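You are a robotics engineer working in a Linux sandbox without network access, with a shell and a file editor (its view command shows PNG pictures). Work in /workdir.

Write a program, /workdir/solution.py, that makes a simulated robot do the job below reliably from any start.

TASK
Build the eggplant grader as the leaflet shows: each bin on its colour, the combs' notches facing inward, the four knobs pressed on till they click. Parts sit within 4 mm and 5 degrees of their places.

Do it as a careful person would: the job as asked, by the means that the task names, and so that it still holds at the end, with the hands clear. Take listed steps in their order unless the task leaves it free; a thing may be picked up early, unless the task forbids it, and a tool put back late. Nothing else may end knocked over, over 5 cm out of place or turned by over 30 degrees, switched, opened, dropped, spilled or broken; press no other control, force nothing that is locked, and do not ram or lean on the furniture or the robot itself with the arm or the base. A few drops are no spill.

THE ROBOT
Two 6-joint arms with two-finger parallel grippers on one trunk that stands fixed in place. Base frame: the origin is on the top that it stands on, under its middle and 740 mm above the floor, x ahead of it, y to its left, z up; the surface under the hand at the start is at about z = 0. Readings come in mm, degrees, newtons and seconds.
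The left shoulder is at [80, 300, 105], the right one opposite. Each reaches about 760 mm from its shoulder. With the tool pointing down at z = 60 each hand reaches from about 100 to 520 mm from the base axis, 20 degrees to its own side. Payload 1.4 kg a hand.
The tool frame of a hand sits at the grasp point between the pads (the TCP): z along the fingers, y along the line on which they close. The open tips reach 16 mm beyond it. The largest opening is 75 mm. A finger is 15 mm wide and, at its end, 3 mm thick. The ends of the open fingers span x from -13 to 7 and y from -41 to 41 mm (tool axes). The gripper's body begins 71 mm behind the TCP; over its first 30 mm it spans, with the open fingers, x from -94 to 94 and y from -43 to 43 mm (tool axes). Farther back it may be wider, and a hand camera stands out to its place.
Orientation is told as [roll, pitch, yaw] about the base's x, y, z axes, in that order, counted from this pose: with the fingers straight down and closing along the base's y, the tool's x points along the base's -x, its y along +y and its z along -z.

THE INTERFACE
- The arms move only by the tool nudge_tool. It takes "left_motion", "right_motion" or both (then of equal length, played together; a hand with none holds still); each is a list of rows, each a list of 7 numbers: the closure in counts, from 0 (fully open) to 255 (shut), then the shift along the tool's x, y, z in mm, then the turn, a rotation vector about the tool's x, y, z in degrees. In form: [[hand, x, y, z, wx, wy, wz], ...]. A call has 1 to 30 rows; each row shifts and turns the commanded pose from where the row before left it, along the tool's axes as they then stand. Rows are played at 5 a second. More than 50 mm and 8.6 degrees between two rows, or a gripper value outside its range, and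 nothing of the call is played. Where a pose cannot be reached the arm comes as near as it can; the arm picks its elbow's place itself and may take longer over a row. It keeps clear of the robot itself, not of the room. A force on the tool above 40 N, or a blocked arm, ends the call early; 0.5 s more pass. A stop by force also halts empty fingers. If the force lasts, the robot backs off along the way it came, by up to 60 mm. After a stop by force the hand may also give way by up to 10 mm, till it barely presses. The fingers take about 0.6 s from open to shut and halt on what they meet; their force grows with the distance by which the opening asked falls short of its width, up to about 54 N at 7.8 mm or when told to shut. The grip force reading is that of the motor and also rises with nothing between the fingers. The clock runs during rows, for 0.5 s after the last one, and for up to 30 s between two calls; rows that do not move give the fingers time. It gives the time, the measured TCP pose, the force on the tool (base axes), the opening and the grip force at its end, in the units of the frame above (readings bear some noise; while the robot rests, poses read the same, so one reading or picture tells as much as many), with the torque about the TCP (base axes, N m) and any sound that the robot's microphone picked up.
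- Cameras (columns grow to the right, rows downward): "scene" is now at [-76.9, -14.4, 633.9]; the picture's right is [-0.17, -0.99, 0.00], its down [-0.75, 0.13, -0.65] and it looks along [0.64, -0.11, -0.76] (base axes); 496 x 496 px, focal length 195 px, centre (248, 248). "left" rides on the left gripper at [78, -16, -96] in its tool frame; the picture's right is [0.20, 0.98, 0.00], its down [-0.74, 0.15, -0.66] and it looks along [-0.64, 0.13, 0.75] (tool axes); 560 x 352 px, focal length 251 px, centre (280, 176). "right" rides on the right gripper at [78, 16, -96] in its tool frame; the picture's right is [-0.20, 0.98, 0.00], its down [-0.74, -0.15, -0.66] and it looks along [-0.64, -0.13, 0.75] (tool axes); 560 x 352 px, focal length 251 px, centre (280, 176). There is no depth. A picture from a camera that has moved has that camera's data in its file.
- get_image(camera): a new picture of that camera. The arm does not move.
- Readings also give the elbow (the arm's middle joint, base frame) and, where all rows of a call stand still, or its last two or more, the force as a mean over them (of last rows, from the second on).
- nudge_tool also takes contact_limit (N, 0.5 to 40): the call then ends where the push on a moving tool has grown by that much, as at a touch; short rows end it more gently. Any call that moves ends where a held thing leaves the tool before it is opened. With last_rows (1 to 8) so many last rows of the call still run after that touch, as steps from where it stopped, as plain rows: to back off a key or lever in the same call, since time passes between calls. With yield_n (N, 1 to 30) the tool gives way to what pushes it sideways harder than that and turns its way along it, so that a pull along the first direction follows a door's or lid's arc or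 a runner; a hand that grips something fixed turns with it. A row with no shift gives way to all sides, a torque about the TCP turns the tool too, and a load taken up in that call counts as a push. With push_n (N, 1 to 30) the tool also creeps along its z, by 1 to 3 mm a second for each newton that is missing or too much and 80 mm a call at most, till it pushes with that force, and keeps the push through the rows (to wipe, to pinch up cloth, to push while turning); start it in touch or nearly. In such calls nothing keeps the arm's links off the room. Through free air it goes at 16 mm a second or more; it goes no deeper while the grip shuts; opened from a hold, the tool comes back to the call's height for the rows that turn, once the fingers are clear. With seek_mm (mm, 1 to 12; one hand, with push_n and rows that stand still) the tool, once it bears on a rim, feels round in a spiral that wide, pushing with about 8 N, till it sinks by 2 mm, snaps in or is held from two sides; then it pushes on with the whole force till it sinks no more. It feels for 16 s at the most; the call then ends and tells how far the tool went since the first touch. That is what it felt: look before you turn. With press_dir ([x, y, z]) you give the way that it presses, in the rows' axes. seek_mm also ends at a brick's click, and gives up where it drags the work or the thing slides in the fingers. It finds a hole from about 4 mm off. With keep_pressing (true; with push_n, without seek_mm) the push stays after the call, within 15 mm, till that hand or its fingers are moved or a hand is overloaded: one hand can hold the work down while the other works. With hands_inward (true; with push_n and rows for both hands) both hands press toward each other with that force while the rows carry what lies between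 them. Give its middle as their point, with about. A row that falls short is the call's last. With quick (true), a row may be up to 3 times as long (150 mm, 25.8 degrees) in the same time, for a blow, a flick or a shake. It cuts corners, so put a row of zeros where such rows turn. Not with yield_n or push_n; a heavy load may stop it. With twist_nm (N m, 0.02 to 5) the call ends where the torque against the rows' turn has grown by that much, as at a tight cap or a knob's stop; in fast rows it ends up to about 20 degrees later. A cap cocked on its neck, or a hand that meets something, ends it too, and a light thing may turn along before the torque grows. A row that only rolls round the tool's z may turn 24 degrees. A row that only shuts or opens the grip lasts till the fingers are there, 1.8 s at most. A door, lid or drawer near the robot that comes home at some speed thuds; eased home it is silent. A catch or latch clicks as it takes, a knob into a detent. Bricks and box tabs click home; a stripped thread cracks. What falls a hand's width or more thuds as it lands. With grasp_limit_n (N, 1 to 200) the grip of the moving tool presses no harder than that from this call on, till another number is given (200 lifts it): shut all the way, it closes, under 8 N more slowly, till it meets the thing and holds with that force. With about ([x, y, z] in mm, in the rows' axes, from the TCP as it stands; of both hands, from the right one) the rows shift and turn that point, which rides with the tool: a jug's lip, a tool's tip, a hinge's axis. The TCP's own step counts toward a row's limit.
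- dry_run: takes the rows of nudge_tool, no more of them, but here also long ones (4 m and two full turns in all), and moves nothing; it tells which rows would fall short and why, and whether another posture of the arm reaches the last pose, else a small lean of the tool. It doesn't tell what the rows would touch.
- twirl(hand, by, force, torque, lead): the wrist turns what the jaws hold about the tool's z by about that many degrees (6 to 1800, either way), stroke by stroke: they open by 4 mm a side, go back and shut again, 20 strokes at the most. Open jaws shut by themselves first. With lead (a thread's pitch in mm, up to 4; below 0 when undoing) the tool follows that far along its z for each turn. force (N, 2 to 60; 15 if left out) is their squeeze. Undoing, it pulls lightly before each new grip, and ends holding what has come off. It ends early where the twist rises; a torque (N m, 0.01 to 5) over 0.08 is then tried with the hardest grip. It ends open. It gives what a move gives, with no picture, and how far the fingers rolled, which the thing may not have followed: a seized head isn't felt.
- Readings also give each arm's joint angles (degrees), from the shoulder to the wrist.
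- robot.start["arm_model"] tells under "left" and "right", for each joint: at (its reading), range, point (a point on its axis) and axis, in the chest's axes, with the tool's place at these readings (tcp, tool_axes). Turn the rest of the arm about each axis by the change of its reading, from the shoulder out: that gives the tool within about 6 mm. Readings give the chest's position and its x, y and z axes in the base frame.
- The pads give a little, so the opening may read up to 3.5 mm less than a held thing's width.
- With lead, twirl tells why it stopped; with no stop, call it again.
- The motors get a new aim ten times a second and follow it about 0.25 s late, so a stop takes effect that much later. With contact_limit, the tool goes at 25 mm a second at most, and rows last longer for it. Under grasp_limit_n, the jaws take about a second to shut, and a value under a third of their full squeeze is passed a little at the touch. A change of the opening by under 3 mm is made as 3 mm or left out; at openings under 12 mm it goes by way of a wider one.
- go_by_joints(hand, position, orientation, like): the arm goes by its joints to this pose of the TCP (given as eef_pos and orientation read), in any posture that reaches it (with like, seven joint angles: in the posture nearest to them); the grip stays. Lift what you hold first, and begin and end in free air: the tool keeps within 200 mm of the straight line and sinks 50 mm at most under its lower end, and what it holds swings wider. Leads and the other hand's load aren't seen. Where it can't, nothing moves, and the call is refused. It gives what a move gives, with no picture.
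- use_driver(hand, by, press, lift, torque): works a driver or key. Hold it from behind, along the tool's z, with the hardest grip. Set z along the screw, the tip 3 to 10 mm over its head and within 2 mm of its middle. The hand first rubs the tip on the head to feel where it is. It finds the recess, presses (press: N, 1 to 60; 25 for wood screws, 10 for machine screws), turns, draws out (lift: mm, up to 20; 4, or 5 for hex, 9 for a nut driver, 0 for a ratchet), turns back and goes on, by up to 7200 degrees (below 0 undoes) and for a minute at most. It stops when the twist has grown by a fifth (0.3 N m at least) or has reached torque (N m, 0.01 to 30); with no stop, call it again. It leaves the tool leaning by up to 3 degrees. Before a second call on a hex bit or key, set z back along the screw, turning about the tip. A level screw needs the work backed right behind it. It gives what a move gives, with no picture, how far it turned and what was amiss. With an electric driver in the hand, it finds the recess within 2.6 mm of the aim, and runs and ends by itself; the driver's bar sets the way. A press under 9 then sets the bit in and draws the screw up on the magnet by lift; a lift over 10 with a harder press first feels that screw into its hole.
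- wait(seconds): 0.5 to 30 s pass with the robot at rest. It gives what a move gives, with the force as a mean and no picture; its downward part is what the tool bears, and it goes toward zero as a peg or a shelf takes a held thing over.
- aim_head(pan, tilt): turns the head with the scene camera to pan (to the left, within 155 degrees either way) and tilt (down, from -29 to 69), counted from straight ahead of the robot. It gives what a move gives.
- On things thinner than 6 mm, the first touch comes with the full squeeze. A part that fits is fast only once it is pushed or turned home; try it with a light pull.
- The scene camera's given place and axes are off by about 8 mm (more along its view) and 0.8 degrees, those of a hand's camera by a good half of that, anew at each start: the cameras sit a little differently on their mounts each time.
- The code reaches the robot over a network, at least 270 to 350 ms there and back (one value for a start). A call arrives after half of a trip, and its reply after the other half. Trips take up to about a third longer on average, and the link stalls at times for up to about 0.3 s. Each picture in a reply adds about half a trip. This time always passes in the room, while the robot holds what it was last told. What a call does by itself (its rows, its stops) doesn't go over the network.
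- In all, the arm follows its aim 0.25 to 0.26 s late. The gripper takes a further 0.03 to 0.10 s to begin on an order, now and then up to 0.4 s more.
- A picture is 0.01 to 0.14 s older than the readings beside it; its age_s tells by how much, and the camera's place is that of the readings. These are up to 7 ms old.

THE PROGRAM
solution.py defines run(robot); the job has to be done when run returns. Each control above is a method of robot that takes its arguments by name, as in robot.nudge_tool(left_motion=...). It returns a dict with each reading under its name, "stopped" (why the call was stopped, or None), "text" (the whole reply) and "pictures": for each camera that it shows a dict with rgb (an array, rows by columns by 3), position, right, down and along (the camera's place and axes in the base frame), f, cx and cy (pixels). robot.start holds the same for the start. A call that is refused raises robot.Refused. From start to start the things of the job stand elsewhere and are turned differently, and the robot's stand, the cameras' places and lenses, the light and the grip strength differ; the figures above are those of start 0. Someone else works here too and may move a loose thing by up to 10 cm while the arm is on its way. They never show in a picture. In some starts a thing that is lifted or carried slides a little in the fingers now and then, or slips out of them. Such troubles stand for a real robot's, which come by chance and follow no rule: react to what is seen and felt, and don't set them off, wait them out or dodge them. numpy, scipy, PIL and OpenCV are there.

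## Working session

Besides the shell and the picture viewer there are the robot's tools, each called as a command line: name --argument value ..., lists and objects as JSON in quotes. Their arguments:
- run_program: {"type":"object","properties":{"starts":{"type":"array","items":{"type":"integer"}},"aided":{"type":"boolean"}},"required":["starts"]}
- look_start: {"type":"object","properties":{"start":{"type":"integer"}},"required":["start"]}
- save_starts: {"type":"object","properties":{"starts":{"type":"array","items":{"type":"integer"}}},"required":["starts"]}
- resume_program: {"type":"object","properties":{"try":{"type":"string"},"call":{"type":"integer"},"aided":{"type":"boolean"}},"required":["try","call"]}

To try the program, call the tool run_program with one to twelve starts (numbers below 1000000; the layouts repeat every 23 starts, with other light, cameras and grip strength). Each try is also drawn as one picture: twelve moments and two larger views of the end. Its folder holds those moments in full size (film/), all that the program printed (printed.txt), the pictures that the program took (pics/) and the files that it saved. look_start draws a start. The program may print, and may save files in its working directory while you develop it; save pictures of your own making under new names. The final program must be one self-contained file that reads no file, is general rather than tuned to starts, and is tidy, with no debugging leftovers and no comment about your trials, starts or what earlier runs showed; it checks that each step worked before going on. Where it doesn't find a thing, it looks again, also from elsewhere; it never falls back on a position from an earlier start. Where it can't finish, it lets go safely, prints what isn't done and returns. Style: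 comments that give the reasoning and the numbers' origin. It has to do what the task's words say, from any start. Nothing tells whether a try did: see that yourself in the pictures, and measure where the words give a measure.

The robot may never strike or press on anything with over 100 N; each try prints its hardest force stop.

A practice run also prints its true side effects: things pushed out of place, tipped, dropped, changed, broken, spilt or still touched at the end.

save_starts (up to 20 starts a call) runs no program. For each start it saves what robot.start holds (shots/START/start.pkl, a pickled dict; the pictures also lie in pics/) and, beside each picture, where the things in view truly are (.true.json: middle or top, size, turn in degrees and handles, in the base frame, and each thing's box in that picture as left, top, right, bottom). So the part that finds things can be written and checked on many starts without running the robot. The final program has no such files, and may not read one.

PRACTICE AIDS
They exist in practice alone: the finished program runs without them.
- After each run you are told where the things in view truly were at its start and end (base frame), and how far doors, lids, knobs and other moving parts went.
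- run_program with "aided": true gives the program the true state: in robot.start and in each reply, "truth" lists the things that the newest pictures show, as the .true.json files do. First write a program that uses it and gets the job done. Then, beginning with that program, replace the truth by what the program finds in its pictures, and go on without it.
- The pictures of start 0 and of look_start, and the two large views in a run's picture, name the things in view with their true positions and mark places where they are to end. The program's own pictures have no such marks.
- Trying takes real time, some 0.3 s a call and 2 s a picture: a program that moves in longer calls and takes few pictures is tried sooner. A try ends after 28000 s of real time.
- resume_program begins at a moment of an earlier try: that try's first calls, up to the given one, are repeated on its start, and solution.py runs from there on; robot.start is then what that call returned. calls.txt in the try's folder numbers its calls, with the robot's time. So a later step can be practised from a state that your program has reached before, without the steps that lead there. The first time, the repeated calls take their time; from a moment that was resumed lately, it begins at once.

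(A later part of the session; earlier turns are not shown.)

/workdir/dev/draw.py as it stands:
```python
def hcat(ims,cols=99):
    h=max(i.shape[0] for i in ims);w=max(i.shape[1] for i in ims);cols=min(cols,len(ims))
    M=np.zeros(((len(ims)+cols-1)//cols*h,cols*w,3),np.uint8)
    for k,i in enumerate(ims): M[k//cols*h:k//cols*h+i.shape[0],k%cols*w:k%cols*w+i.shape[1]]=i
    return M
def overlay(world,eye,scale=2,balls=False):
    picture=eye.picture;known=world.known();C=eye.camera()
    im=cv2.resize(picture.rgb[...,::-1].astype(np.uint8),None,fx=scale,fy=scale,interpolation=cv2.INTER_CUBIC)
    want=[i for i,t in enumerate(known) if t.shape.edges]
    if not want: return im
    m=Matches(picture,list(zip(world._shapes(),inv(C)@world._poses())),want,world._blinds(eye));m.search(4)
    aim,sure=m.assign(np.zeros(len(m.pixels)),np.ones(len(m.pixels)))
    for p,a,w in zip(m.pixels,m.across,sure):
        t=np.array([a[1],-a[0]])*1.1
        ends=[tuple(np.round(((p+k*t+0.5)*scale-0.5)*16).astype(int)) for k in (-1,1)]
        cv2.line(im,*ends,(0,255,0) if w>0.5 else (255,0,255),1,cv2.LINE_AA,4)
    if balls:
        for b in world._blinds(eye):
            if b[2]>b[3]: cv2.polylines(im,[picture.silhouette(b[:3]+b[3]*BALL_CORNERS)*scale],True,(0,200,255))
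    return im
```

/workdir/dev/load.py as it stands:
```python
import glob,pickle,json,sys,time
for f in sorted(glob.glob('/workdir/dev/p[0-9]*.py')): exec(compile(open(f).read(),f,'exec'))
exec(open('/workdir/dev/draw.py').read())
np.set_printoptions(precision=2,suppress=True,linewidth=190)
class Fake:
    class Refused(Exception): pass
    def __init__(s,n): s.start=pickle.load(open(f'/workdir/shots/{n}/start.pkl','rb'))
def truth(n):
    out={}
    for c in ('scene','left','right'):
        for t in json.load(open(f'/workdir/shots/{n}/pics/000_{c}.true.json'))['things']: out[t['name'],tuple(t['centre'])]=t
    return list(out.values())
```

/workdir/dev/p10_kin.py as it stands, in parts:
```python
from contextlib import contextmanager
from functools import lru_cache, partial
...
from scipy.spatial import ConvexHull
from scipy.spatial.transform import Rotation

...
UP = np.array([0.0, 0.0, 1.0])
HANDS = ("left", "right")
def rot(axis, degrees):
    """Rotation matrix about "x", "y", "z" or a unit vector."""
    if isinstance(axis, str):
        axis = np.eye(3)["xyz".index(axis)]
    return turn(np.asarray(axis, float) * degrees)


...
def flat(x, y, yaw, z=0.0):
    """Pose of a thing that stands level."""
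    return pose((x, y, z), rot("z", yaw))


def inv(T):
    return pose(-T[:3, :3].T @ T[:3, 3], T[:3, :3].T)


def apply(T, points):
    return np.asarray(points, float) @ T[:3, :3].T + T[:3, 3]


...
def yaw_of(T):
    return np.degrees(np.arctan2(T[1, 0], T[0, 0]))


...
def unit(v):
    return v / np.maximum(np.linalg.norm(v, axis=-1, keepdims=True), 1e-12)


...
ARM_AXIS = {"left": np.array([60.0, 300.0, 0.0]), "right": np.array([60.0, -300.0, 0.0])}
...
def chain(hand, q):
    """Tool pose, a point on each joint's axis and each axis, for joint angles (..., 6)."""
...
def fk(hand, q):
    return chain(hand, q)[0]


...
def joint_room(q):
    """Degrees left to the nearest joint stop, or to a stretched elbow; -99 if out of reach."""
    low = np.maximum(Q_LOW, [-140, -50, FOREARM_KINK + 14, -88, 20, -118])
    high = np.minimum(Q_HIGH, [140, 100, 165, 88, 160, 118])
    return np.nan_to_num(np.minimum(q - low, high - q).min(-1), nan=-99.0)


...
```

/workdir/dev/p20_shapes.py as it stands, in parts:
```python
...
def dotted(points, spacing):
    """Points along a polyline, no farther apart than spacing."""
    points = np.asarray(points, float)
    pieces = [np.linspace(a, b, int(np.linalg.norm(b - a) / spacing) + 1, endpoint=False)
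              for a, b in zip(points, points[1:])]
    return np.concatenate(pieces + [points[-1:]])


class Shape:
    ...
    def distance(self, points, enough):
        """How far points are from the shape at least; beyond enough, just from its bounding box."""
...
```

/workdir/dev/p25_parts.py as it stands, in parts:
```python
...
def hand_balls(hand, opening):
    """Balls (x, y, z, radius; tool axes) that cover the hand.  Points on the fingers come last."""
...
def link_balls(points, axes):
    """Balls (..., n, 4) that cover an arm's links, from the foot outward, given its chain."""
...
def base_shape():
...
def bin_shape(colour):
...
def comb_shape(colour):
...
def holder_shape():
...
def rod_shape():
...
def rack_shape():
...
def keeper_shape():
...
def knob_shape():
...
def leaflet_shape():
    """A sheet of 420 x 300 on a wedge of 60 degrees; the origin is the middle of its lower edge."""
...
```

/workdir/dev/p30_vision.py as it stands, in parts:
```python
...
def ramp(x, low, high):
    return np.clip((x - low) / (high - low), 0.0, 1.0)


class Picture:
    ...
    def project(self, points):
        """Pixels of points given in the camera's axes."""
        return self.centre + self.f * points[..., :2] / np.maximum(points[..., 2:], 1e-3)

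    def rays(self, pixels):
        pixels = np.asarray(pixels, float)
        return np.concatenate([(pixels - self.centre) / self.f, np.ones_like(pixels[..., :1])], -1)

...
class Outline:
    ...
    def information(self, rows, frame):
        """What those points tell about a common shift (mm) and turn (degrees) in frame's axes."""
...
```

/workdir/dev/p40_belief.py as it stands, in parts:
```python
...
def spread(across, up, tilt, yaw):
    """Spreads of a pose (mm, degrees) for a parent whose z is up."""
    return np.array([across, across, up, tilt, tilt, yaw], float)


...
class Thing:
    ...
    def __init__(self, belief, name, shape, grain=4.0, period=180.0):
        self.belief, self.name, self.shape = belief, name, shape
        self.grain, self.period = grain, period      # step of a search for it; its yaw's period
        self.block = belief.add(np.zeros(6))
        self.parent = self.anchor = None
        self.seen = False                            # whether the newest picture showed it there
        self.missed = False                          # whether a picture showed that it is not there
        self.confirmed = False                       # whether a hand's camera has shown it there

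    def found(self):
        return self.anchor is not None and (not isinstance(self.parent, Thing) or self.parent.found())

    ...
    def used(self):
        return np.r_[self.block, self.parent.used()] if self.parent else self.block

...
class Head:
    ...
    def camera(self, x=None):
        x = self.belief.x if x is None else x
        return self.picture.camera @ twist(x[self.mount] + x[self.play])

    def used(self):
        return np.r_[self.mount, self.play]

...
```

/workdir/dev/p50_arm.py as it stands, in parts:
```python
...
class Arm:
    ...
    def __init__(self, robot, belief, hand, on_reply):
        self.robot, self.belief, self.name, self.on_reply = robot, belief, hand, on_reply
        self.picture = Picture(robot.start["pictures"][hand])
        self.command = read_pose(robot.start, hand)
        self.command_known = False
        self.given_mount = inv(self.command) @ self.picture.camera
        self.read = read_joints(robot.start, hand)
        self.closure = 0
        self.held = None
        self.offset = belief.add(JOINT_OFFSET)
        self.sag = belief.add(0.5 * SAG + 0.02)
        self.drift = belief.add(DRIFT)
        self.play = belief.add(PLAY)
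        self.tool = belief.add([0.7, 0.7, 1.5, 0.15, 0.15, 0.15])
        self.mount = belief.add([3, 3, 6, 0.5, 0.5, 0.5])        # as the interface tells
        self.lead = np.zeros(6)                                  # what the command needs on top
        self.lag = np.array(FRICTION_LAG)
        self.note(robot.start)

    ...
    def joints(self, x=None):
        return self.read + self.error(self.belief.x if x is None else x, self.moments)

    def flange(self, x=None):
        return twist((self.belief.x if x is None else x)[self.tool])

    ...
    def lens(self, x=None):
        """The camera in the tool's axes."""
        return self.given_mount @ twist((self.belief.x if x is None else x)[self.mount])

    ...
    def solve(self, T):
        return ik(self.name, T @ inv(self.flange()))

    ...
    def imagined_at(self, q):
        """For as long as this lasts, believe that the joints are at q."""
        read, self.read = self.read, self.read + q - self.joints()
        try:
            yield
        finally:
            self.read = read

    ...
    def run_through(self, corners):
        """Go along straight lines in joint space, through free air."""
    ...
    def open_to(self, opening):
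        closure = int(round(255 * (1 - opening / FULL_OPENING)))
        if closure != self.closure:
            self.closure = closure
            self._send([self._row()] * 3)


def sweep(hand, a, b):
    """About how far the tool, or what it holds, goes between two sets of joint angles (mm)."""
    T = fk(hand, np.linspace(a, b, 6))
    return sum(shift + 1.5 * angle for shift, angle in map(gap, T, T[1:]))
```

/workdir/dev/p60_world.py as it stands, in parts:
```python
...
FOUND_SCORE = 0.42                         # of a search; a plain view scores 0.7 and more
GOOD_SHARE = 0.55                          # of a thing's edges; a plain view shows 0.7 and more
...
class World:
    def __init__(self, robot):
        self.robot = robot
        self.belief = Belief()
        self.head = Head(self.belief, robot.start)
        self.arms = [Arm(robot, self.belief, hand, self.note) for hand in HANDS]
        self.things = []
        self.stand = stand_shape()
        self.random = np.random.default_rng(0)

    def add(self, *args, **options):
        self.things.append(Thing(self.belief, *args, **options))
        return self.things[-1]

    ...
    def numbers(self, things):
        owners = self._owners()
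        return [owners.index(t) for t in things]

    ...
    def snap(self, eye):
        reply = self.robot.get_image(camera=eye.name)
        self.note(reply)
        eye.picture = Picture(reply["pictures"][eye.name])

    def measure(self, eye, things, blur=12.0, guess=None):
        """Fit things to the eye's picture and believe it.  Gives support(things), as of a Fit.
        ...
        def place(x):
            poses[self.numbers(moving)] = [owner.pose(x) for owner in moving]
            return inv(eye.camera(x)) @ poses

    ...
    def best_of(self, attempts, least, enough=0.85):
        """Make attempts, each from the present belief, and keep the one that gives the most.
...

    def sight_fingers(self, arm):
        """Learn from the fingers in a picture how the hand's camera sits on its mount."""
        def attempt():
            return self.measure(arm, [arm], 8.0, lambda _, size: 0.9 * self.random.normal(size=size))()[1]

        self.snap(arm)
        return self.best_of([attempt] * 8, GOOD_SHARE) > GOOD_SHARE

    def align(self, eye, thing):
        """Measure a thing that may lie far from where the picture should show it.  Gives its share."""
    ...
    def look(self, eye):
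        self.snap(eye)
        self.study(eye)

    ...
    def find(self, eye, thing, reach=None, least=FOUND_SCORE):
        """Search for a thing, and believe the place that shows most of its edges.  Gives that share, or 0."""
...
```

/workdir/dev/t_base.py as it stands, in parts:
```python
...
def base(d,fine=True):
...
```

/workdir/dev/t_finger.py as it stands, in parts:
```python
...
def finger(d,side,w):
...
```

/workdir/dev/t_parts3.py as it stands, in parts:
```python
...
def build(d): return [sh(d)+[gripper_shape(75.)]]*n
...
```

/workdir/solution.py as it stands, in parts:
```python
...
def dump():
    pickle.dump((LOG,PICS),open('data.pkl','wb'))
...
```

```bash
cd /workdir && cat > dev/p65_grips.py <<'E'


# ---------------------------------------------------------------------------
# How the parts may be held, and where they belong
# ---------------------------------------------------------------------------

PINCH = 9.0                  # the pads hold best this far beyond the TCP
BACK_OFF = 45.0              # a hand comes and goes this far along its fingers
LEANS = np.arange(-52.5, 53, 7.5)
HALF_TURN = flat(0, 0, 180)


def backed(T, distance=BACK_OFF):
    return T @ pose((0, 0, -distance))


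def raised(T, height):
    return T + height * (pose(UP) - np.eye(4))


def placed(T, balls):
    """Centres (..., n, 3) of balls that ride with the poses T (..., 4, 4)."""
    return balls[:, :3] @ np.swapaxes(T[..., :3, :3], -1, -2) + T[..., None, :3, 3]


class Grips:
    """The tool poses, in a part's axes, at which it can be pinched, each with a cost."""

    def __init__(self, shape, pinches, width, wide, alike=(np.eye(4), HALF_TURN)):
        """pinches: (point, direction of closing, cost); wide: the opening to come with;
        alike: the turns that leave the part looking the same."""
        self.width, self.wide, self.alike = width, wide, np.array(alike)
        self.loose = max(width + 8, 13.0)         # smaller openings are reached by way of a wider one
        poses, costs = [], []
        for point, across, cost in pinches:
            for y in (across, -across):
                for lean in LEANS:
                    z = rot(y, lean) @ unit(y * y[2] - UP)
                    poses.append(pose(point - PINCH * z, np.c_[np.cross(y, z), y, z]))
                    costs.append(cost + (lean / 45) ** 2)
        poses, room = np.array(poses), np.inf
        for hand in HANDS:
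            balls = hand_balls(hand, wide)
            for back in (0, 15, 30):
                far = shape.distance(placed(backed(poses, back), balls), balls[:, 3] + 12)
                room = np.minimum(room, (far - 1.15 * balls[:, 3]).min(1))
        self.poses = poses[room > 2.5]
        self.costs = (costs + ramp(room, 6, 2.5))[room > 2.5]
        corners = shape.hull()
        edges = [dotted([a, b], 10) for a in corners for b in corners if (b > a).sum() == 1 and (b >= a).all()]
        self.outline = np.unique(np.concatenate(edges), axis=0)


def bin_grips(shape):
    """By a wall: the gap between two bins is too narrow for a finger.  The walls slope by 3.5 degrees."""
    pinches = []
    for k in (-1, 1):
        pinches += [(np.array([k * 26.2, y, 30]), rot("y", 3.3 * k)[:, 0], abs(y) / 40) for y in (-30, -15, 0, 15, 30)]
        pinches += [(np.array([x, k * 73.6, 30]), rot("x", -4 * k)[:, 1], 2.0) for x in (-10, 0, 10)]
    return Grips(shape, pinches, 2.0, 24.0)


def comb_grips(shape, colour):
    """Below the pockets; the farther from the middle, the more its weight twists it in the fingers."""
    pinches = [(np.array([0, y, COMB_TOP[colour] - 21]), np.eye(3)[0], (y / 28) ** 2) for y in range(-50, 51, 10)]
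    return Grips(shape, pinches, 16.0, 34.0, [np.eye(4)])


def rod_grips(shape):
    pinches = [(np.array([0.0, y, 0]), rot("y", roll)[:, 0], (y / 25) ** 2 + (roll / 45) ** 2)
               for y in (-30, -15, 0, 15, 30) for roll in range(-40, 41, 10)]
    return Grips(shape, pinches, 2 * ROD_RADIUS, 22.0,
                 [pose(R=rot("z", end) @ rot("y", roll)) for end in (0, 180) for roll in range(-80, 81, 10)])


def keeper_grips(shape):
    pinches = [(np.array([0, y, z]), np.eye(3)[0], (y / 40) ** 2 + (z - 8.5) / 4)
               for y in range(-60, 61, 15) for z in (8.5, 10, 11.5)]
    return Grips(shape, pinches, 16.0, 34.0)


def knob_grips(shape):
    pinches = [(z * UP, rot("z", yaw)[:, 0], (z - 9) / 4) for yaw in range(0, 180, 15) for z in (9, 10.5, 12)]
    return Grips(shape, pinches, 2 * KNOB_RADIUS, 36.0, [flat(0, 0, yaw) for yaw in range(0, 360, 15)])


class Seat:
    """Where a part belongs: a pose in its parent's axes."""

    def __init__(self, parent, T, depth, play, ends, lift=None):
        """depth: how far the part sinks after it can first touch; play: how far off it may be then;
        ends: [(point of the part, the thing that takes it)]; lift: height at which it is in the open."""
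        self.parent, self.T, self.depth, self.play, self.ends = parent, T, depth, play, ends
        self.lift = lift or depth + 20
        self.points = np.array([point for point, _ in ends], float)

    def relative(self):
        return self.T

    def pose(self):
        return self.parent.pose() @ self.relative() if self.parent else self.relative()

    def way_in(self):
        """The part's poses, relative to its seat: just before it can touch, and from there on."""
        heights = [self.depth] + [self.depth - 4] * (self.depth > 8) + [-1.0]
        return [pose(height * UP) for height in heights]

    def miss(self, T, offset=np.eye(4)):
        """From where the ends should be with the part at this offset to where they are with it at T."""
        return apply(T, self.points) - apply(self.pose() @ offset, self.points)


class RodSeat(Seat):
    """Between a pocket of the tall comb and the one across from it, wherever the combs stand."""

    def __init__(self, base, combs, number):
        super().__init__(base, None, POCKET_DEPTH, 2.0, [((0, -ROD_HALF, 0), combs[0]), ((0, ROD_HALF, 0), combs[1])])
        self.pockets = [(comb, (POCKET_BACK, k * POCKETS[comb.colour][number], COMB_TOP[comb.colour] - POCKET_DEPTH + ROD_RADIUS))
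                        for comb, k in zip(combs, (1, -1))]

    def relative(self):
        a, b = (apply(comb.relative(), pocket) for comb, pocket in self.pockets)
        along = unit(b - a)
        across = unit(np.cross(along, UP))
        return pose((a + b) / 2, np.c_[across, along, np.cross(across, along)])

    def way_in(self):
        """A rod is round and finds the pockets sideways, but has just 1 mm to spare at each end.

        So one end goes in first, well short of its pocket's back, and then slides up against it.
        """
        def at(slide, low, high):
            return pose((0, slide, (low + high) / 2), rot("x", np.degrees((high - low) / (2 * ROD_HALF))))

        return [at(3.5, 12.5, 24), at(3.5, 5, 17), at(-2.2, 5, 17), at(-2.2, 3, 4), at(0, -1, -1)]
E
cat > dev/p70_plan.py <<'E'


# ---------------------------------------------------------------------------
# Planning: keeping clear, routes, views and grasps
# ---------------------------------------------------------------------------

FREE_AREA = ((-330, 640), (-570, 480))     # clear of the walls; so is the table around things that lie beyond
TRAVEL_GAP = 15.0                          # mm: more than a moving arm strays from its path
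REST = np.array([0.0, -33.0, 104.0, 63.0, 90.0, 0.0])      # the hand drawn in, 260 mm up
JOINT_WEIGHT = np.array([7.0, 7.0, 6.0, 3.5, 3.5, 2.0])    # about the mm that a degree moves the hand

Move = namedtuple("Move", "cost arm grasp alike seat")


class Planner:
    def __init__(self, world):
        self.world, self.random = world, world.random

    def clearance(self, arm, q, opening=None, ignore=(), floor=0.0, others=None):
        """For joint angles (n, 6): the least distance from the arm and its load to anything, up to 30 mm.

        others: the balls of the other arm, if not as it stands.
        """
        world, q = self.world, np.reshape(q, (-1, 6))
        if len(q) > 200:
            return np.concatenate([self.clearance(arm, part, opening, ignore, floor, others)
                                   for part in np.array_split(q, len(q) // 200 + 1)])
        hand = hand_balls(arm.name, opening or arm.opening())
        if arm.held and arm.held not in ignore:
            load = apply(arm.held.relative(), arm.held.grips.outline)
            hand = np.r_[hand, np.c_[load, np.zeros(len(load))]]
        T, points, axes = chain(arm.name, q)
        links, in_hand = link_balls(points, axes), placed(T @ arm.flange(), hand)
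        centres = np.concatenate([links[:, 2:, :3], in_hand], 1)
        radii = np.r_[link_balls(*chain(arm.name, REST)[1:])[2:, 3] + 8, hand[:, 3] + 4 * (hand[:, 3] > 0)]
        things = [t for t in world.known() if t.parent is not arm and t not in ignore]
        bodies = [(t.shape, t.pose()) for t in things] + [(world.stand, np.eye(4))]
        hulls = [apply(T, shape.hull()) for shape, T in bodies]
        area = np.array(FREE_AREA, float).T
        for t in world.known():
            if not t.parent and t.name != "leaflet":
                corners = apply(t.pose(), t.shape.hull())[:, :2]
                area = np.array([np.minimum(area[0], corners.min(0) - 65), np.maximum(area[1], corners.max(0) + 65)])
        inside = np.minimum(centres[..., :2] - area[0], area[1] - centres[..., :2]).min(-1)
        room = np.minimum(np.minimum(centres[..., 2] - floor, inside) - radii, 30.0)
        for (shape, T), hull in zip(bodies, hulls):
            low, high = hull.min(0), hull.max(0)
            near = np.nonzero(centres[..., 2] - radii < high[2] + 30)
            some, reach = centres[near], radii[near[1]] + 30
            rows = ((some[:, :2] > low[:2] - reach[:, None]) & (some[:, :2] < high[:2] + reach[:, None])).all(1)
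            near, reach = (near[0][rows], near[1][rows]), reach[rows]
            room[near] = np.minimum(room[near], shape.distance(apply(inv(T), some[rows]), reach) - reach + 30)
        room = room.min(1)
        # The robot refuses poses that come near itself.
        own = np.linalg.norm(in_hand[:, ::3, None] - links[:, None, :6, :3], axis=3) - hand[::3, 3, None] - links[:, None, :6, 3]
        others = world.other(arm).balls() if others is None else others
        others = others[(others[:, 3] > 0) | (np.arange(len(others)) % 4 == 0)]
        rows = (radii > 0) | (np.arange(len(radii)) % 4 == 0)
        apart = cdist(centres[:, rows].reshape(-1, 3), others[:, :3]) - others[:, 3]
        apart = apart.min(1).reshape(len(q), rows.sum()) - radii[rows]
        return np.minimum(room, np.minimum(own.min((1, 2), initial=99) - 5, apart.min(1) - 5))

    # --- routes

    def route(self, arm, goal, floor=0.0):
        """Corners of a path in joint space that keeps clear, or None.  It may begin and end in a tight spot."""
        start = arm.joints()
        ends = fk(arm.name, [start, goal])[:, :3, 3]
        tight = self.clearance(arm, [start, goal], floor=floor)

        def free(q):
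            far = cdist(fk(arm.name, q)[:, :3, 3], ends)
            return self.clearance(arm, q, floor=floor) >= np.minimum(TRAVEL_GAP, (tight - 2 + 0.2 * far).min(1))

        def passable(a, b):
            q = np.linspace(a, b, int(sweep(arm.name, a, b) / 9) + 3)
            return free(q[2::5]).all() and free(q).all()

        if passable(start, goal):
            return [goal]
        for count, width in ((60, 1.0), (250, 2.0)):
            nodes = start + self.random.uniform(-0.4, 1.4, (count, 1)).clip(0, 1) * (goal - start)
            nodes[:, 1:4] += self.random.uniform(0, 0.9, (count, 1)) * (REST - nodes)[:, 1:4]
            nodes += width * self.random.normal(size=(count, 6)) * [4, 4, 4, 6, 6, 8]
            nodes = nodes[joint_room(nodes) > 2]
            nodes = np.r_[[start, goal], nodes[self.clearance(arm, nodes, floor=floor) > TRAVEL_GAP + 5]]
            lengths = cdist(nodes * JOINT_WEIGHT, nodes * JOINT_WEIGHT) + 60
            lengths[0, 1] = lengths[1, 0] = np.inf
            checked = set()
            for _ in range(count):                 # only the edges of the shortest path so far are checked
                before, path = dijkstra(lengths, indices=0, return_predecessors=True)[1], [1]
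                while before[path[0]] >= 0:
                    path.insert(0, before[path[0]])
                if len(path) == 1:
                    break
                for a, b in zip(path, path[1:]):
                    if (a, b) not in checked and not passable(nodes[a], nodes[b]):
                        lengths[a, b] = lengths[b, a] = np.inf
                        break
                    checked.add((a, b))
                else:
                    return list(nodes[path[1:]])
        return None

    def way_out(self, arm, T, least):
        """The tool pose straight above T, by least or more, from which the arm can best travel."""
        heights = least + np.arange(0, 90, 10.0)
        q = arm.solve(np.array([raised(T, height) for height in heights]))
        count = max(int(np.cumprod(joint_room(q) > 1).sum()), 1)
        room = self.clearance(arm, np.nan_to_num(q[:count]))
        return raised(T, heights[np.argmax(np.minimum(room, TRAVEL_GAP + 3) - 0.02 * heights[:count])])

    # --- views

    def views(self, arm, target, distances, gap=TRAVEL_GAP + 5, **options):
        """Joint angles, in the clear, at which the target lies in the picture's free half, beyond the fingers."""
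        count, picture = 5000, arm.picture
        pixels = self.random.uniform([picture.centre[0] - 110, 50], [picture.centre[0] + 110, 130], (count, 2))
        cameras = np.tile(np.eye(4), (count, 1, 1))
        cameras[:, :3, :3] = Rotation.from_quat(self.random.normal(size=(count, 4))).as_matrix()
        sight = np.einsum("nij,nj->ni", cameras[:, :3, :3], unit(picture.rays(pixels)))
        cameras[:, :3, 3] = target - sight * self.random.uniform(*distances, (count, 1))
        q = arm.solve(cameras[sight[:, 2] < -0.2] @ inv(arm.lens()))
        q = q[(joint_room(q) > 4) & (np.abs(q[:, 0]) < 100)]
        return q[self.clearance(arm, q, **options) >= gap] if len(q) else q

    def blur(self, eye, thing, ends):
        """For each (point, other thing): how unsure a picture leaves the point's place on the other (3 x 3)."""
        world = self.world
        outline = world.outline(eye, [thing] + [other for other in {other for _, other in ends} if other])
        known = np.diag(spread(4, 4, 3, 3) ** -2)

        def unsure(what, frame):
            rows = outline.body == world.numbers([what])[0]
            return np.linalg.inv(outline.information(rows, frame) + known)[:3, :3]

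        frames = [inv(eye.camera()) @ pose(apply(thing.pose(), point)) for point, _ in ends]
        return np.array([unsure(thing, frame) + (unsure(other, frame) if other else 0)
                         for frame, (_, other) in zip(frames, ends)])

    def best_view(self, arm, views, thing, ends, besides=None):
        """Which of these views adds most to what the camera besides shows."""
        given = np.linalg.inv(self.blur(besides, thing, ends)) if besides else 0

        def rate(q):
            with arm.imagined_at(q):
                unsure = np.linalg.inv(np.linalg.inv(self.blur(arm, thing, ends)) + given)
            way = np.linalg.norm((q - arm.joints()) * JOINT_WEIGHT)
            return np.einsum("nii,i", unsure, [1, 1, 0.4]) * (1 + way / 1500)

        return sorted(views[:40], key=rate)

    # --- grasps

    def _strain(self, arm, tools, lift):
        """A cost for working at these tool poses, by the nearness of joint stops; infinite if out of reach."""
        room = np.min([joint_room(arm.solve(T)) for T in (tools, backed(tools), raised(tools, lift))], 0)
        return np.where(room > 3, 2 * ramp(room, 18, 3) ** 2, np.inf)

    def _crowding(self, arm, tools, part, opening):
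        """A cost for the nearness of other things to the hand, at these poses and on the way there."""
        q = arm.solve(np.array([backed(tools, back) for back in (0, 20, BACK_OFF)]))
        with self.world.other(arm).imagined_at(REST):
            others = self.world.other(arm).balls()[:3]
        room = self.clearance(arm, q, opening, [part], floor=-8, others=others).reshape(3, -1).min(0)
        balls = hand_balls(arm.name, opening)
        lowest = (placed(tools, balls)[..., 2] - 1.2 * balls[:, 3]).min(1)
        return np.where((room > 2) & (lowest > 1), 2 * ramp(room, 9, 2), np.inf)

    def _costs(self, arm, part, T, seat):
        """Costs [alike, grasp] of taking a part from T to a seat, the things around left aside."""
        grips = part.grips
        there = seat.pose() @ grips.alike[:, None] @ grips.poses
        # A rod that was taken from one side and is put down from the other has its fingers askew.
        askew = (there[..., 2, 1] / 0.6) ** 2 + np.where(there[..., 2, 2] > -0.5, np.inf, 0)
        return grips.costs + self._strain(arm, T @ grips.poses, 35) + self._strain(arm, there, seat.lift) + askew

    def direct(self, part, T, seat, banned=()):
        """The cheapest Move that takes a part from T to a seat in one grasp, or None."""
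        grips, moves = part.grips, []
        for arm in self.world.arms:
            costs = self._costs(arm, part, T, seat)
            for other, grasp in banned:
                if other is arm:
                    costs += 3 * np.exp(-np.linalg.norm(grips.poses[:, :3, :3] - grasp[:3, :3], axis=(1, 2)) ** 2 / 0.2)
            usable = np.argsort(costs.min(0))[:min(np.isfinite(costs.min(0)).sum(), 250)]
            if not len(usable):
                continue
            costs = costs[:, usable] + self._crowding(arm, T @ grips.poses[usable], part, grips.wide)
            best = np.argsort(costs, axis=None)[:min(np.isfinite(costs).sum(), 250)]
            if not len(best):
                continue
            alike, grasp = np.unravel_index(best, costs.shape)
            there = seat.pose() @ grips.alike[alike] @ grips.poses[usable[grasp]]
            total = costs[alike, grasp] + self._crowding(arm, there, part, grips.loose)
            k = total.argmin()
            if np.isfinite(total[k]):
                moves.append(Move(total[k], arm, grips.poses[usable[grasp[k]]], grips.alike[alike[k]], seat))
        return min(moves, key=lambda move: move.cost, default=None)

    def free_spots(self, part, count=400):
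        """Seats for a part on the table, with room around."""
        world, height = self.world, -part.shape.low[2]
        spots = np.array([flat(*v, height) for v in self.random.uniform([110, -480, 0], [540, 380, 360], (count, 3))])
        points = placed(spots, part.grips.outline)
        room = np.min([shape.distance(apply(inv(T), points), 40).min(1) for shape, T in
                       [(t.shape, t.pose()) for t in world.known() if t is not part] + [(world.stand, np.eye(4))]], 0)
        room = np.minimum(room, (np.array(FREE_AREA)[:, 1] - 30 - points[..., :2]).min((1, 2)))
        ends = [(point, None) for point in (part.shape.low, part.shape.high)]
        return [Seat(None, T, 0.0, 8.0, ends) for T in spots[(room > 25) & (points[..., 0].min(1) > 40)]]

    def move(self, part, seat, banned=()):
        """The next Move toward a seat: there, or to a spot on the table from which it can be taken anew."""
        T = part.pose()
        best = self.direct(part, T, seat, banned)
        if best and best.cost < 6:
            return best

        def promise(spot):
            legs = ((T, spot), (spot.pose(), seat))
            return sum(min(self._costs(arm, part, *leg).min() for arm in self.world.arms) for leg in legs)

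        spots = self.free_spots(part, 3000 if len(part.grips.alike) < 3 else 100)
        for hope, k in sorted((promise(spot), k) for k, spot in enumerate(spots))[:12]:
            if best and hope + 4 > best.cost:
                break
            first, second = self.direct(part, T, spots[k], banned), self.direct(part, spots[k].pose(), seat)
            if first and second and (not best or first.cost + second.cost + 4 < best.cost):
                best = first._replace(cost=first.cost + second.cost + 4)
        return best
E
sed -i 's/^from contextlib/from collections import namedtuple\nfrom contextlib/; s/^from scipy.spatial.transform/from scipy.spatial.distance import cdist\nfrom scipy.spatial.transform/' dev/p10_kin.py
cat > dev/p80_survey.py <<'E'


# ---------------------------------------------------------------------------
# Getting about, and finding out where everything is
# ---------------------------------------------------------------------------

class Mishap(Exception):
    """A step did not go as planned."""


class Scout:
    """Moves the arms through free air and looks for things."""

    def __init__(self, world, planner):
        self.world, self.planner = world, planner

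    def floor(self):
        """Height up to which things that are not yet found may stand."""
        return max([t.shape.high[2] + 10 for t in self.world.things if not t.found()], default=0.0)

    def travel(self, arm, goal):
        for _ in range(3):
            corners = self.planner.route(arm, goal, self.floor())
            if corners is None:
                raise Mishap(f"no free way for the {arm.name} arm")
            if arm.run_through(corners):
                return
            if arm.held and arm.width < arm.held.grips.width - 5:
                raise Mishap(f"the {arm.held.name} slipped out")
        raise Mishap(f"the {arm.name} arm is blocked")

    def rest(self, arm, swing=0.0):
        """Draw the hand in and up, swung outward by so many degrees."""
        goal = REST + [swing if arm.name == "left" else -swing, 0, 0, 0, 0, 0]
        if np.abs(arm.joints() - goal)[1:].max() > 3:
            self.travel(arm, np.r_[np.clip(arm.joints()[0], -30, 30), REST[1:]])
        if abs(arm.joints()[0] - goal[0]) > 3:
            arm.run_through([goal])

    def visit(self, arm, views):
        """Go to the first of these views that there is a way to; false if there is none."""
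        for q in views[:4]:
            with suppress(Mishap):
                self.travel(arm, q)
                return True
        return False

    def find_missing(self, eye, least):
        """Search the eye's picture for all that is not yet found; true if nothing is missing then."""
        world = self.world
        for thing in world.things:
            if not thing.parent and not thing.found():
                world.find(eye, thing, least=least)
        return len(world.known()) == len(world.things)

    def overview(self, least):
        """Look over the table with the scene camera, with the arms swung this way and that."""
        world = self.world
        for swing in (65, -25, 30):
            for arm in world.arms:
                self.rest(arm, swing)
            world.look(world.head)
            if self.find_missing(world.head, least):
                break
        for arm in world.arms:
            self.rest(arm)

    def tune(self, arm, base):
        """Learn how the camera sits on the hand, and from looks at the base how the arm errs."""
        world, planner = self.world, self.planner
        for opening in (FULL_OPENING, 15, 45):
            arm.open_to(opening)
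            world.sight_fingers(arm)
        good = 0
        for _ in range(6):
            # At first the hand may be some centimetres from where it is read.
            views = planner.views(arm, base.pose()[:3, 3], (300, 420), floor=max(self.floor(), 110 if good else 150))
            if good:
                views = views[np.argsort(-np.linalg.norm(views[:8] - arm.joints(), axis=1))]
            else:
                views = planner.best_view(arm, views, base, [((0, 0, 0), None)])
            if self.visit(arm, views):
                world.snap(arm)
                good += world.align(arm, base) > GOOD_SHARE
            if good == 3:
                return self.rest(arm)
        raise Mishap(f"the {arm.name} hand's camera does not show the base")

    def nearest_first(self, point):
        return sorted(self.world.arms, key=lambda arm: np.linalg.norm(ARM_AXIS[arm.name] - point))

    def look_at(self, point, thing=None, arms=None):
        """Take a picture of a point on the table, or a thing there, from close by.  Gives the arm used."""
        for arm in arms or self.nearest_first(point):
            self.rest(self.world.other(arm))
            views = self.planner.views(arm, point, (200, 340), floor=max(self.floor(), 60))
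            if thing:
                ends = [(end, None) for end in (thing.shape.low, thing.shape.high)]
                views = self.planner.best_view(arm, views, thing, ends)
            else:
                views = sorted(views[:12], key=lambda q: np.linalg.norm((fk(arm.name, q) @ arm.lens())[:2, 3] - point[:2]))
            if self.visit(arm, views):
                self.world.look(arm)
                return arm
        return None

    def confirm(self, thing):
        """Check from close by what was found from afar; forget it if it is not there."""
        world = self.world
        for _ in range(2):
            family = world.family(thing)
            main = family[len(family) // 2]
            arm = self.look_at(apply(main.pose(), (main.shape.low + main.shape.high) / 2), main)
            if not arm:
                continue
            for other in world.known():
                if not other.parent and not other.confirmed:
                    other.confirmed = world.verify(arm, other)
            self.find_missing(arm, 0.7)
            if thing.confirmed:
                return
        thing.anchor = None

    def survey(self, base):
        """Find everything that is not yet found, and confirm it."""
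        world = self.world
        spots = [np.array([x, y, 0.0]) for y in (-480, 330, -220, 60) for x in (200, 480)]
        for attempt in range(3 * len(spots) + len(world.things)):
            doubtful = [t for t in world.known() if not t.parent and not t.confirmed]
            if doubtful:
                self.confirm(doubtful[0])
            elif len(world.known()) < len(world.things):
                spots = spots[1:] + spots[:1]
                arm = self.look_at(spots[-1])
                if arm:
                    self.find_missing(arm, 0.65 if attempt < 2 * len(spots) else FOUND_SCORE)
            else:
                return
        raise Mishap("not found: " + ", ".join(t.name for t in world.things if not t.found()))
E
sed -i 's/^from contextlib import contextmanager/from contextlib import contextmanager, suppress/' dev/p10_kin.py
cat >> dev/p60_world.py <<'E'

    def verify(self, eye, thing):
        """Whether the eye's picture shows a thing well and whole enough to be sure of it, at or near its place."""
        family = self.family(thing)
        size = eye.picture.f / np.linalg.norm(eye.camera()[:3, 3] - thing.pose()[:3, 3])
        ends = apply(inv(eye.camera()) @ thing.pose(), thing.shape.hull()[::2])
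        if size < 0.6 or eye.picture.inside(eye.picture.project(ends)).mean() < 0.5:
            return False

        def as_believed():
            count, share = self.measure(eye, family)()
            return (share + 0.03) * (count >= 10)

        return self.best_of([as_believed, lambda: self.find(eye, thing, reach=80)], GOOD_SHARE) > GOOD_SHARE
E
cat > dev/p90_job.py <<'E'


# ---------------------------------------------------------------------------
# The job
# ---------------------------------------------------------------------------

class Job:
    def __init__(self, robot):
        self.world = world = World(robot)
        self.planner = Planner(world)
        self.scout = Scout(world, self.planner)

        def part(name, shape, grips, colour=None, **search):
            thing = world.add(name, shape, **search)
            thing.grips, thing.colour = grips, colour
            return thing

        # Big things come first: what is found is masked in the search for the rest.
        world.add("leaflet", leaflet_shape(), grain=6, period=360)
        self.base = world.add("base", base_shape(), grain=6, period=360)
        grips = bin_grips(bin_shape("red"))
        self.bins = [part(f"{colour} bin", bin_shape(colour), grips, colour, grain=5) for colour in CELLS]
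        holder = world.add("comb holder", holder_shape(), period=360)
        self.combs = []
        for colour, T in (("green", flat(-27, 0, 0, HOLDER_FLOOR)), ("white", flat(27, 0, 180, HOLDER_FLOOR))):
            shape = comb_shape(colour)
            self.combs.append(part(f"{colour} comb", shape, comb_grips(shape, colour), colour))
            self.combs[-1].put(holder, T, [0.8, 2, 0.2, 0.2, 0.3, 0.4])
        rack = world.add("rod rest", rack_shape(), grain=3)
        grips = rod_grips(rod_shape())
        self.rods = [part("rod", rod_shape(), grips, grain=3) for _ in RACK_SLOTS]
        for rod, x in zip(self.rods, RACK_SLOTS):
            rod.put(rack, pose((x, 0, RACK_HEIGHT)), [0.7, 2, 0.2, 0.1, 0.1, 0.3])
        grips = keeper_grips(keeper_shape())
        self.keepers = [part("keeper bar", keeper_shape(), grips, grain=3.5) for _ in range(2)]
        grips = knob_grips(knob_shape())
        self.knobs = [part("knob", knob_shape(), grips, grain=2.5, period=1) for _ in range(4)]

    def prepare(self):
        world, scout = self.world, self.scout
        for arm in world.arms:             # straight up and back from the table
            arm.run_through([np.r_[arm.joints()[0], REST[1:]]])
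        scout.overview(0.62)
        if not self.base.found():
            raise Mishap("the base is not to be seen")
        for arm in world.arms:
            scout.tune(arm, self.base)
        self.base.confirmed = True
        scout.survey(self.base)
E
cat > dev/debug.py <<'E'


# ===== development only =====
import pickle, time, os, traceback
np.set_printoptions(precision=1, suppress=True, linewidth=200)
exec(open('/workdir/dev/draw.py').read())
DBG = dict(n=0, calls=0, t0=time.time(), pics=0)
def log(*a):
    print('[%d p%d %.0fs]' % (DBG['calls'], DBG['n'], time.time() - DBG['t0']), *a, file=DBG.setdefault('f', open('log.txt', 'a')), flush=True)
def state(w):
    own = w.things + w.arms
    return dict(x=w.belief.x.copy(), P=w.belief.P.copy(),
                things=[(own.index(t.parent) if t.parent else None, t.anchor, t.confirmed, t.missed) for t in w.things],
                arms=[dict({k: np.copy(getattr(a, k)) for k in ('read', 'moments', 'lead', 'lag', 'command', 'given_mount')}, width=a.width, closure=a.closure,
                           command_known=a.command_known, held=own.index(a.held) if a.held else None) for a in w.arms], head=w.head.picture.camera)
def set_state(w, s):
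    own = w.things + w.arms
    w.belief.x, w.belief.P = s['x'].copy(), s['P'].copy()
    for t, (p, a, c, m) in zip(w.things, s['things']):
        t.parent, t.anchor, t.confirmed, t.missed = (None if p is None else own[p]), a, c, m
    for a, d in zip(w.arms, s['arms']):
        for k, v in d.items(): setattr(a, k, v)
        a.held = None if d['held'] is None else own[d['held']]
    w.head.picture.camera = s['head']
class Spy:
    def __init__(s, r): s.r = r; s.start = r.start; s.Refused = r.Refused
    def __getattr__(s, name):
        def call(**k):
            DBG['calls'] += 1
            r = getattr(s.r, name)(**k); DBG['last'] = r
            if r.get('stopped') or 'out of reach' in r['text'] or r.get('sound'): log('CALL', name, r.get('stopped'), r.get('sound'), r['text'][:300].replace('\n', ' | '))
            return r
        return call
def wrap_method(cls, name, after=None, before=None):
    f = getattr(cls, name)
    def g(self, *a, **k):
        if before: before(self, *a, **k)
        r = f(self, *a, **k)
        if after: after(self, r, *a, **k)
        return r
    setattr(cls, name, g)
def _snap(w, r, eye):
    DBG['n'] += 1
    os.makedirs('snap', exist_ok=True)
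    d = DBG['last']['pictures'][eye.name]
    pickle.dump(dict(state=state(w), eye=eye.name, pic=d, calls=DBG['calls']), open('snap/%03d.pkl' % DBG['n'], 'wb'))
def _after(w, eye):
    pickle.dump(state(w), open('snap/%03d_after.pkl' % DBG['n'], 'wb'))
def short(t): return t.name.replace(' ', '')[:7]
def _study(w, r, eye):
    _after(w, eye); log('  look', eye.name, ' '.join(short(t) for t in w.things if t.seen), 'MISSED ' + ' '.join(short(t) for t in w.things if t.missed) if any(t.missed for t in w.things) else '')
def _find(w, r, eye, t, *a, **k):
    _after(w, eye)
    if r: log('  found', t.name, eye.name, '%.2f' % r, t.pose()[:3, 3], '%.0f' % yaw_of(t.pose()))
if not globals().get('OFFLINE'):
    wrap_method(World, 'snap', _snap)
    wrap_method(World, 'study', _study)
    wrap_method(World, 'find', _find)
    wrap_method(World, 'sight_fingers', lambda w, r, arm: (_after(w, arm), log('  fingers', arm.name, r, w.belief.x[arm.mount])))
    wrap_method(World, 'align', lambda w, r, eye, t: (_after(w, eye), log('  align', eye.name, '%.2f' % r, w.belief.x[eye.offset], t.pose()[:3, 3])))
    wrap_method(World, 'verify', lambda w, r, eye, t: r and (_after(w, eye), log('  confirmed', t.name, t.pose()[:3, 3], '%.0f' % yaw_of(t.pose()))))
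    wrap_method(Planner, 'route', lambda p, r, arm, goal, *a: log('  route', arm.name, None if r is None else len(r), fk(arm.name, goal)[:3, 3]))
    wrap_method(Mishap, '__init__', lambda e, r, *a: log('MISHAP', *a))
E
cat > dev/x_survey.py <<'E'
def run(robot):
    job = Job(Spy(robot))
    try:
        job.prepare()
        for arm in job.world.arms: job.scout.rest(arm)
    except Exception:
        print(traceback.format_exc()[-700:])
    pickle.dump(state(job.world), open('layout.pkl', 'wb'))
    print('calls', DBG['calls'], 'pics', DBG['n'], '%.0fs' % (time.time() - DBG['t0']))
E
cat > build.sh <<'E'
#!/bin/bash
# build.sh            -> final solution.py;  build.sh x_name -> with debug layer and that experiment's run()
cd /workdir
if [ -z "$1" ]; then cat dev/p[0-9]*.py > solution.py; else cat dev/p[0-9]*.py dev/debug.py dev/$1.py > solution.py; fi
python3 -m py_compile solution.py && wc -l solution.py
E
chmod +x build.sh; ./build.sh x_survey
sed -i "s#^exec(open('/workdir/dev/draw.py').read())#OFFLINE=True;exec(open('/workdir/dev/debug.py').read())#" dev/load.py
cat > /tmp/t.py <<'E'
exec(open('/workdir/dev/load.py').read())
t0=time.time();j=Job(Fake(0));print(time.time()-t0,[len(t.grips.poses) for t in j.world.things if hasattr(t,'grips')])
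w=j.world;j.scout.find_missing(w.head,.6);print([t.name for t in w.things if not t.found()])
for a in w.arms: a.read=REST.copy()
a=w.arms[0];t0=time.time();v=j.planner.views(a,j.base.pose()[:3,3],(300,420),floor=150);print(len(v),time.time()-t0)
v=j.planner.best_view(a,v,j.base,[((0,0,0),None)]);print(v[0],time.time()-t0);print(j.planner.route(a,v[0],150),time.time()-t0)
print(j.planner.clearance(a,REST))
E
python3 /tmp/t.py
```

```text
2170 solution.py
0.7283451557159424 [280, 280, 280, 280, 134, 134, 846, 846, 846, 846, 630, 630, 1080, 1080, 1080, 1080]
['yellow bin', 'red bin', 'blue bin', 'knob']
0 0.0374140739440918Traceback (most recent call last):
  File "/tmp/t.py", line 6, in <module>
    v=j.planner.best_view(a,v,j.base,[((0,0,0),None)]);print(v[0],time.time()-t0);print(j.planner.route(a,v[0],150),time.time()-t0)
                                                             ~^^^
IndexError: list index out of range
```

```bash
cd /workdir && cat > /tmp/t.py <<'E'
exec(open('/workdir/dev/load.py').read())
j=Job(Fake(0));w=j.world;j.scout.find_missing(w.head,.6)
for a in w.arms: a.read=REST.copy()
for a in w.arms:
  for fl in (150,130,110,80,60):
    print(a.name,fl,[len(j.planner.views(a,j.base.pose()[:3,3],d,floor=fl)) for d in ((300,420),(200,340))],len(j.planner.views(a,j.base.pose()[:3,3],(300,420),gap=-999)))
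print(j.planner.clearance(a,REST),j.planner.clearance(a,REST,floor=150))
E
python3 /tmp/t.py
```

```text
left 150 [0, 0] 201
left 130 [0, 0] 215
left 110 [0, 0] 208
left 80 [100, 49] 227
left 60 [119, 88] 232
right 150 [0, 0] 165
right 130 [0, 0] 137
right 110 [0, 0] 145
right 80 [93, 99] 159
right 60 [104, 149] 137
[30.] [-46.72]
```

```bash
cd /workdir && python3 - <<'E'
s=open('dev/p70_plan.py').read()
s=s.replace('''        room = np.minimum(np.minimum(centres[..., 2] - floor, inside) - radii, 30.0)
''','''        above = centres[..., 2] - floor * (np.arange(len(radii)) > 2)      # the upper arm cannot rise
        room = np.minimum(np.minimum(above, inside) - radii, 30.0)
''')
open('dev/p70_plan.py','w').write(s)
E
python3 /tmp/t.py; ./build.sh x_survey
```

```text
left 150 [29, 3] 201
left 130 [47, 10] 215
left 110 [74, 21] 208
left 80 [103, 53] 227
left 60 [119, 88] 232
right 150 [31, 5] 165
right 130 [50, 11] 137
right 110 [55, 48] 145
right 80 [103, 100] 159
right 60 [104, 149] 137
[30.] [30.]
2171 solution.py
```

run_program --starts '[0,9]'

```text
start 0: the program ran to its end; ended at 19 s after 7 calls; force stops 0; side effects: none; picture: runs/009_start0/film.png
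truly, at the start (base frame, mm): grader base middle [340.0, -113.0, 16.0], turned -90.0 degrees; size bin middle [221.0, -436.0, 20.0], turned 83.0 degrees; size bin middle [313.0, -337.0, 20.0], turned -99.0 degrees; size bin middle [372.0, -554.0, 20.0], turned -86.0 degrees; size bin middle [535.0, -525.0, 20.0], turned 28.0 degrees; tall comb middle [294.0, 179.0, 72.0], turned -82.0 degrees; keeper bar middle [291.0, 252.0, 7.0], turned -93.0 degrees; short comb middle [302.0, 125.0, 60.0], turned -82.0 degrees; keeper bar middle [228.0, 321.0, 7.0], turned 79.0 degrees; grading rod middle [522.0, 238.0, 18.0], turned 176.0 degrees; grading rod middle [553.0, 236.0, 18.0], turned 176.0 degrees; grading rod middle [584.0, 234.0, 18.0], turned 176.0 degrees; grading rod middle [615.0, 232.0, 18.0], turned 176.0 degrees; push knob middle [490.0, -319.0, 9.0], turned 126.0 degrees; push knob middle [240.0, -563.0, 9.0], turned 131.0 degrees; push knob middle [489.0, -131.0, 9.0], turned 65.0 degrees
truly, at the end (base frame, mm): grader base middle [340.0, -113.0, 16.0], turned -90.0 degrees; size bin middle [221.0, -436.0, 20.0], turned 83.0 degrees; size bin middle [313.0, -337.0, 20.0], turned -99.0 degrees; size bin middle [372.0, -554.0, 20.0], turned -86.0 degrees; size bin middle [535.0, -525.0, 20.0], turned 28.0 degrees; tall comb middle [294.0, 179.0, 72.0], turned -82.0 degrees; keeper bar middle [291.0, 252.0, 7.0], turned -93.0 degrees; short comb middle [302.0, 125.0, 60.0], turned -82.0 degrees; keeper bar middle [228.0, 321.0, 7.0], turned 79.0 degrees; grading rod middle [522.0, 238.0, 18.0], turned 176.0 degrees; grading rod middle [553.0, 236.0, 18.0], turned 176.0 degrees; grading rod middle [584.0, 234.0, 18.0], turned 176.0 degrees; grading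 rod middle [615.0, 232.0, 18.0], turned 176.0 degrees; desk fan speed dial middle [449.0, 732.0, 127.0], turned to 0.0 degrees (shut 0.0, open 120.0); desk fan middle [515.0, 708.0, 280.0], turned -110.0 degrees; comb holder middle [298.0, 152.0, 11.0], turned -82.0 degrees
truly, parts that move: desk fan speed dial turns from 0 (shut) to 120 (open) degrees: 0 at the start, 0 to 0 on the way, 0 at the end
in look
    self.snap(eye)
    ~~~~~~~~~^^^^^
  File "solution.py", line 2137, in g
    r = f(self, *a, **k)
  File "solution.py", line 1363, in snap
    self.note(reply)
    ~~~~~~~~~^^^^^^^
  File "solution.py", line 1315, in note
    arm.note(reply)
    ~~~~~~~~^^^^^^^
  File "solution.py", line 1133, in note
    read = ik(self.name, read_pose(reading, self.name))      # finer than the angles' own reading
                         ~~~~~~~~~^^^^^^^^^^^^^^^^^^^^
  File "solution.py", line 194, in read_pose
    R = Rotation.from_euler("xyz", reading[hand + "_orientation"], degrees=True).as_matrix()
                                   ~~~~~~~^^^^^^^^^^^^^^^^^^^^^^^
KeyError: 'left_orientation'

calls 7 pics 0 11s

start 9: the program ran to its end; ended at 20 s after 7 calls; force stops 0; side effects: none; picture: runs/009_start9/film.png
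truly, at the start (base frame, mm): grader base middle [216.0, 4.0, 16.0], turned 91.0 degrees; size bin middle [266.0, -319.0, 20.0], turned -82.0 degrees; size bin middle [282.0, -214.0, 20.0], turned -87.0 degrees; size bin middle [226.0, -468.0, 20.0], turned 118.0 degrees; size bin middle [527.0, -414.0, 20.0], turned 154.0 degrees; tall comb middle [273.0, 282.0, 72.0], turned -81.0 degrees; keeper bar middle [330.0, 343.0, 7.0], turned -90.0 degrees; short comb middle [280.0, 229.0, 60.0], turned -81.0 degrees; keeper bar middle [276.0, 400.0, 7.0], turned 86.0 degrees; grading rod middle [574.0, 351.0, 18.0], turned 155.0 degrees; grading rod middle [602.0, 338.0, 18.0], turned 155.0 degrees; grading rod middle [630.0, 325.0, 18.0], turned 155.0 degrees; grading rod middle [658.0, 312.0, 18.0], turned 155.0 degrees; push knob middle [446.0, 64.0, 9.0], turned -88.0 degrees; push knob middle [383.0, 65.0, 9.0], turned 146.0 degrees; push knob middle [460.0, -264.0, 9.0], turned 173.0 degrees
truly, at the end (base frame, mm): grader base middle [216.0, 4.0, 16.0], turned 91.0 degrees; size bin middle [266.0, -319.0, 20.0], turned -82.0 degrees; size bin middle [282.0, -214.0, 20.0], turned -87.0 degrees; size bin middle [226.0, -468.0, 20.0], turned 118.0 degrees; size bin middle [527.0, -414.0, 20.0], turned 154.0 degrees; tall comb middle [273.0, 282.0, 72.0], turned -81.0 degrees; keeper bar middle [330.0, 343.0, 7.0], turned -90.0 degrees; short comb middle [280.0, 229.0, 60.0], turned -81.0 degrees; keeper bar middle [276.0, 400.0, 7.0], turned 86.0 degrees; grading rod middle [574.0, 351.0, 18.0], turned 155.0 degrees; grading rod middle [602.0, 338.0, 18.0], turned 155.0 degrees; grading rod middle [630.0, 325.0, 18.0], turned 155.0 degrees; grading rod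 middle [658.0, 312.0, 18.0], turned 155.0 degrees; push knob middle [446.0, 64.0, 9.0], turned -88.0 degrees; push knob middle [383.0, 65.0, 9.0], turned 146.0 degrees; comb holder middle [276.0, 256.0, 11.0], turned -81.0 degrees
in look
    self.snap(eye)
    ~~~~~~~~~^^^^^
  File "solution.py", line 2137, in g
    r = f(self, *a, **k)
  File "solution.py", line 1363, in snap
    self.note(reply)
    ~~~~~~~~~^^^^^^^
  File "solution.py", line 1315, in note
    arm.note(reply)
    ~~~~~~~~^^^^^^^
  File "solution.py", line 1133, in note
    read = ik(self.name, read_pose(reading, self.name))      # finer than the angles' own reading
                         ~~~~~~~~~^^^^^^^^^^^^^^^^^^^^
  File "solution.py", line 194, in read_pose
    R = Rotation.from_euler("xyz", reading[hand + "_orientation"], degrees=True).as_matrix()
                                   ~~~~~~~^^^^^^^^^^^^^^^^^^^^^^^
KeyError: 'left_orientation'

calls 7 pics 0 11s
```

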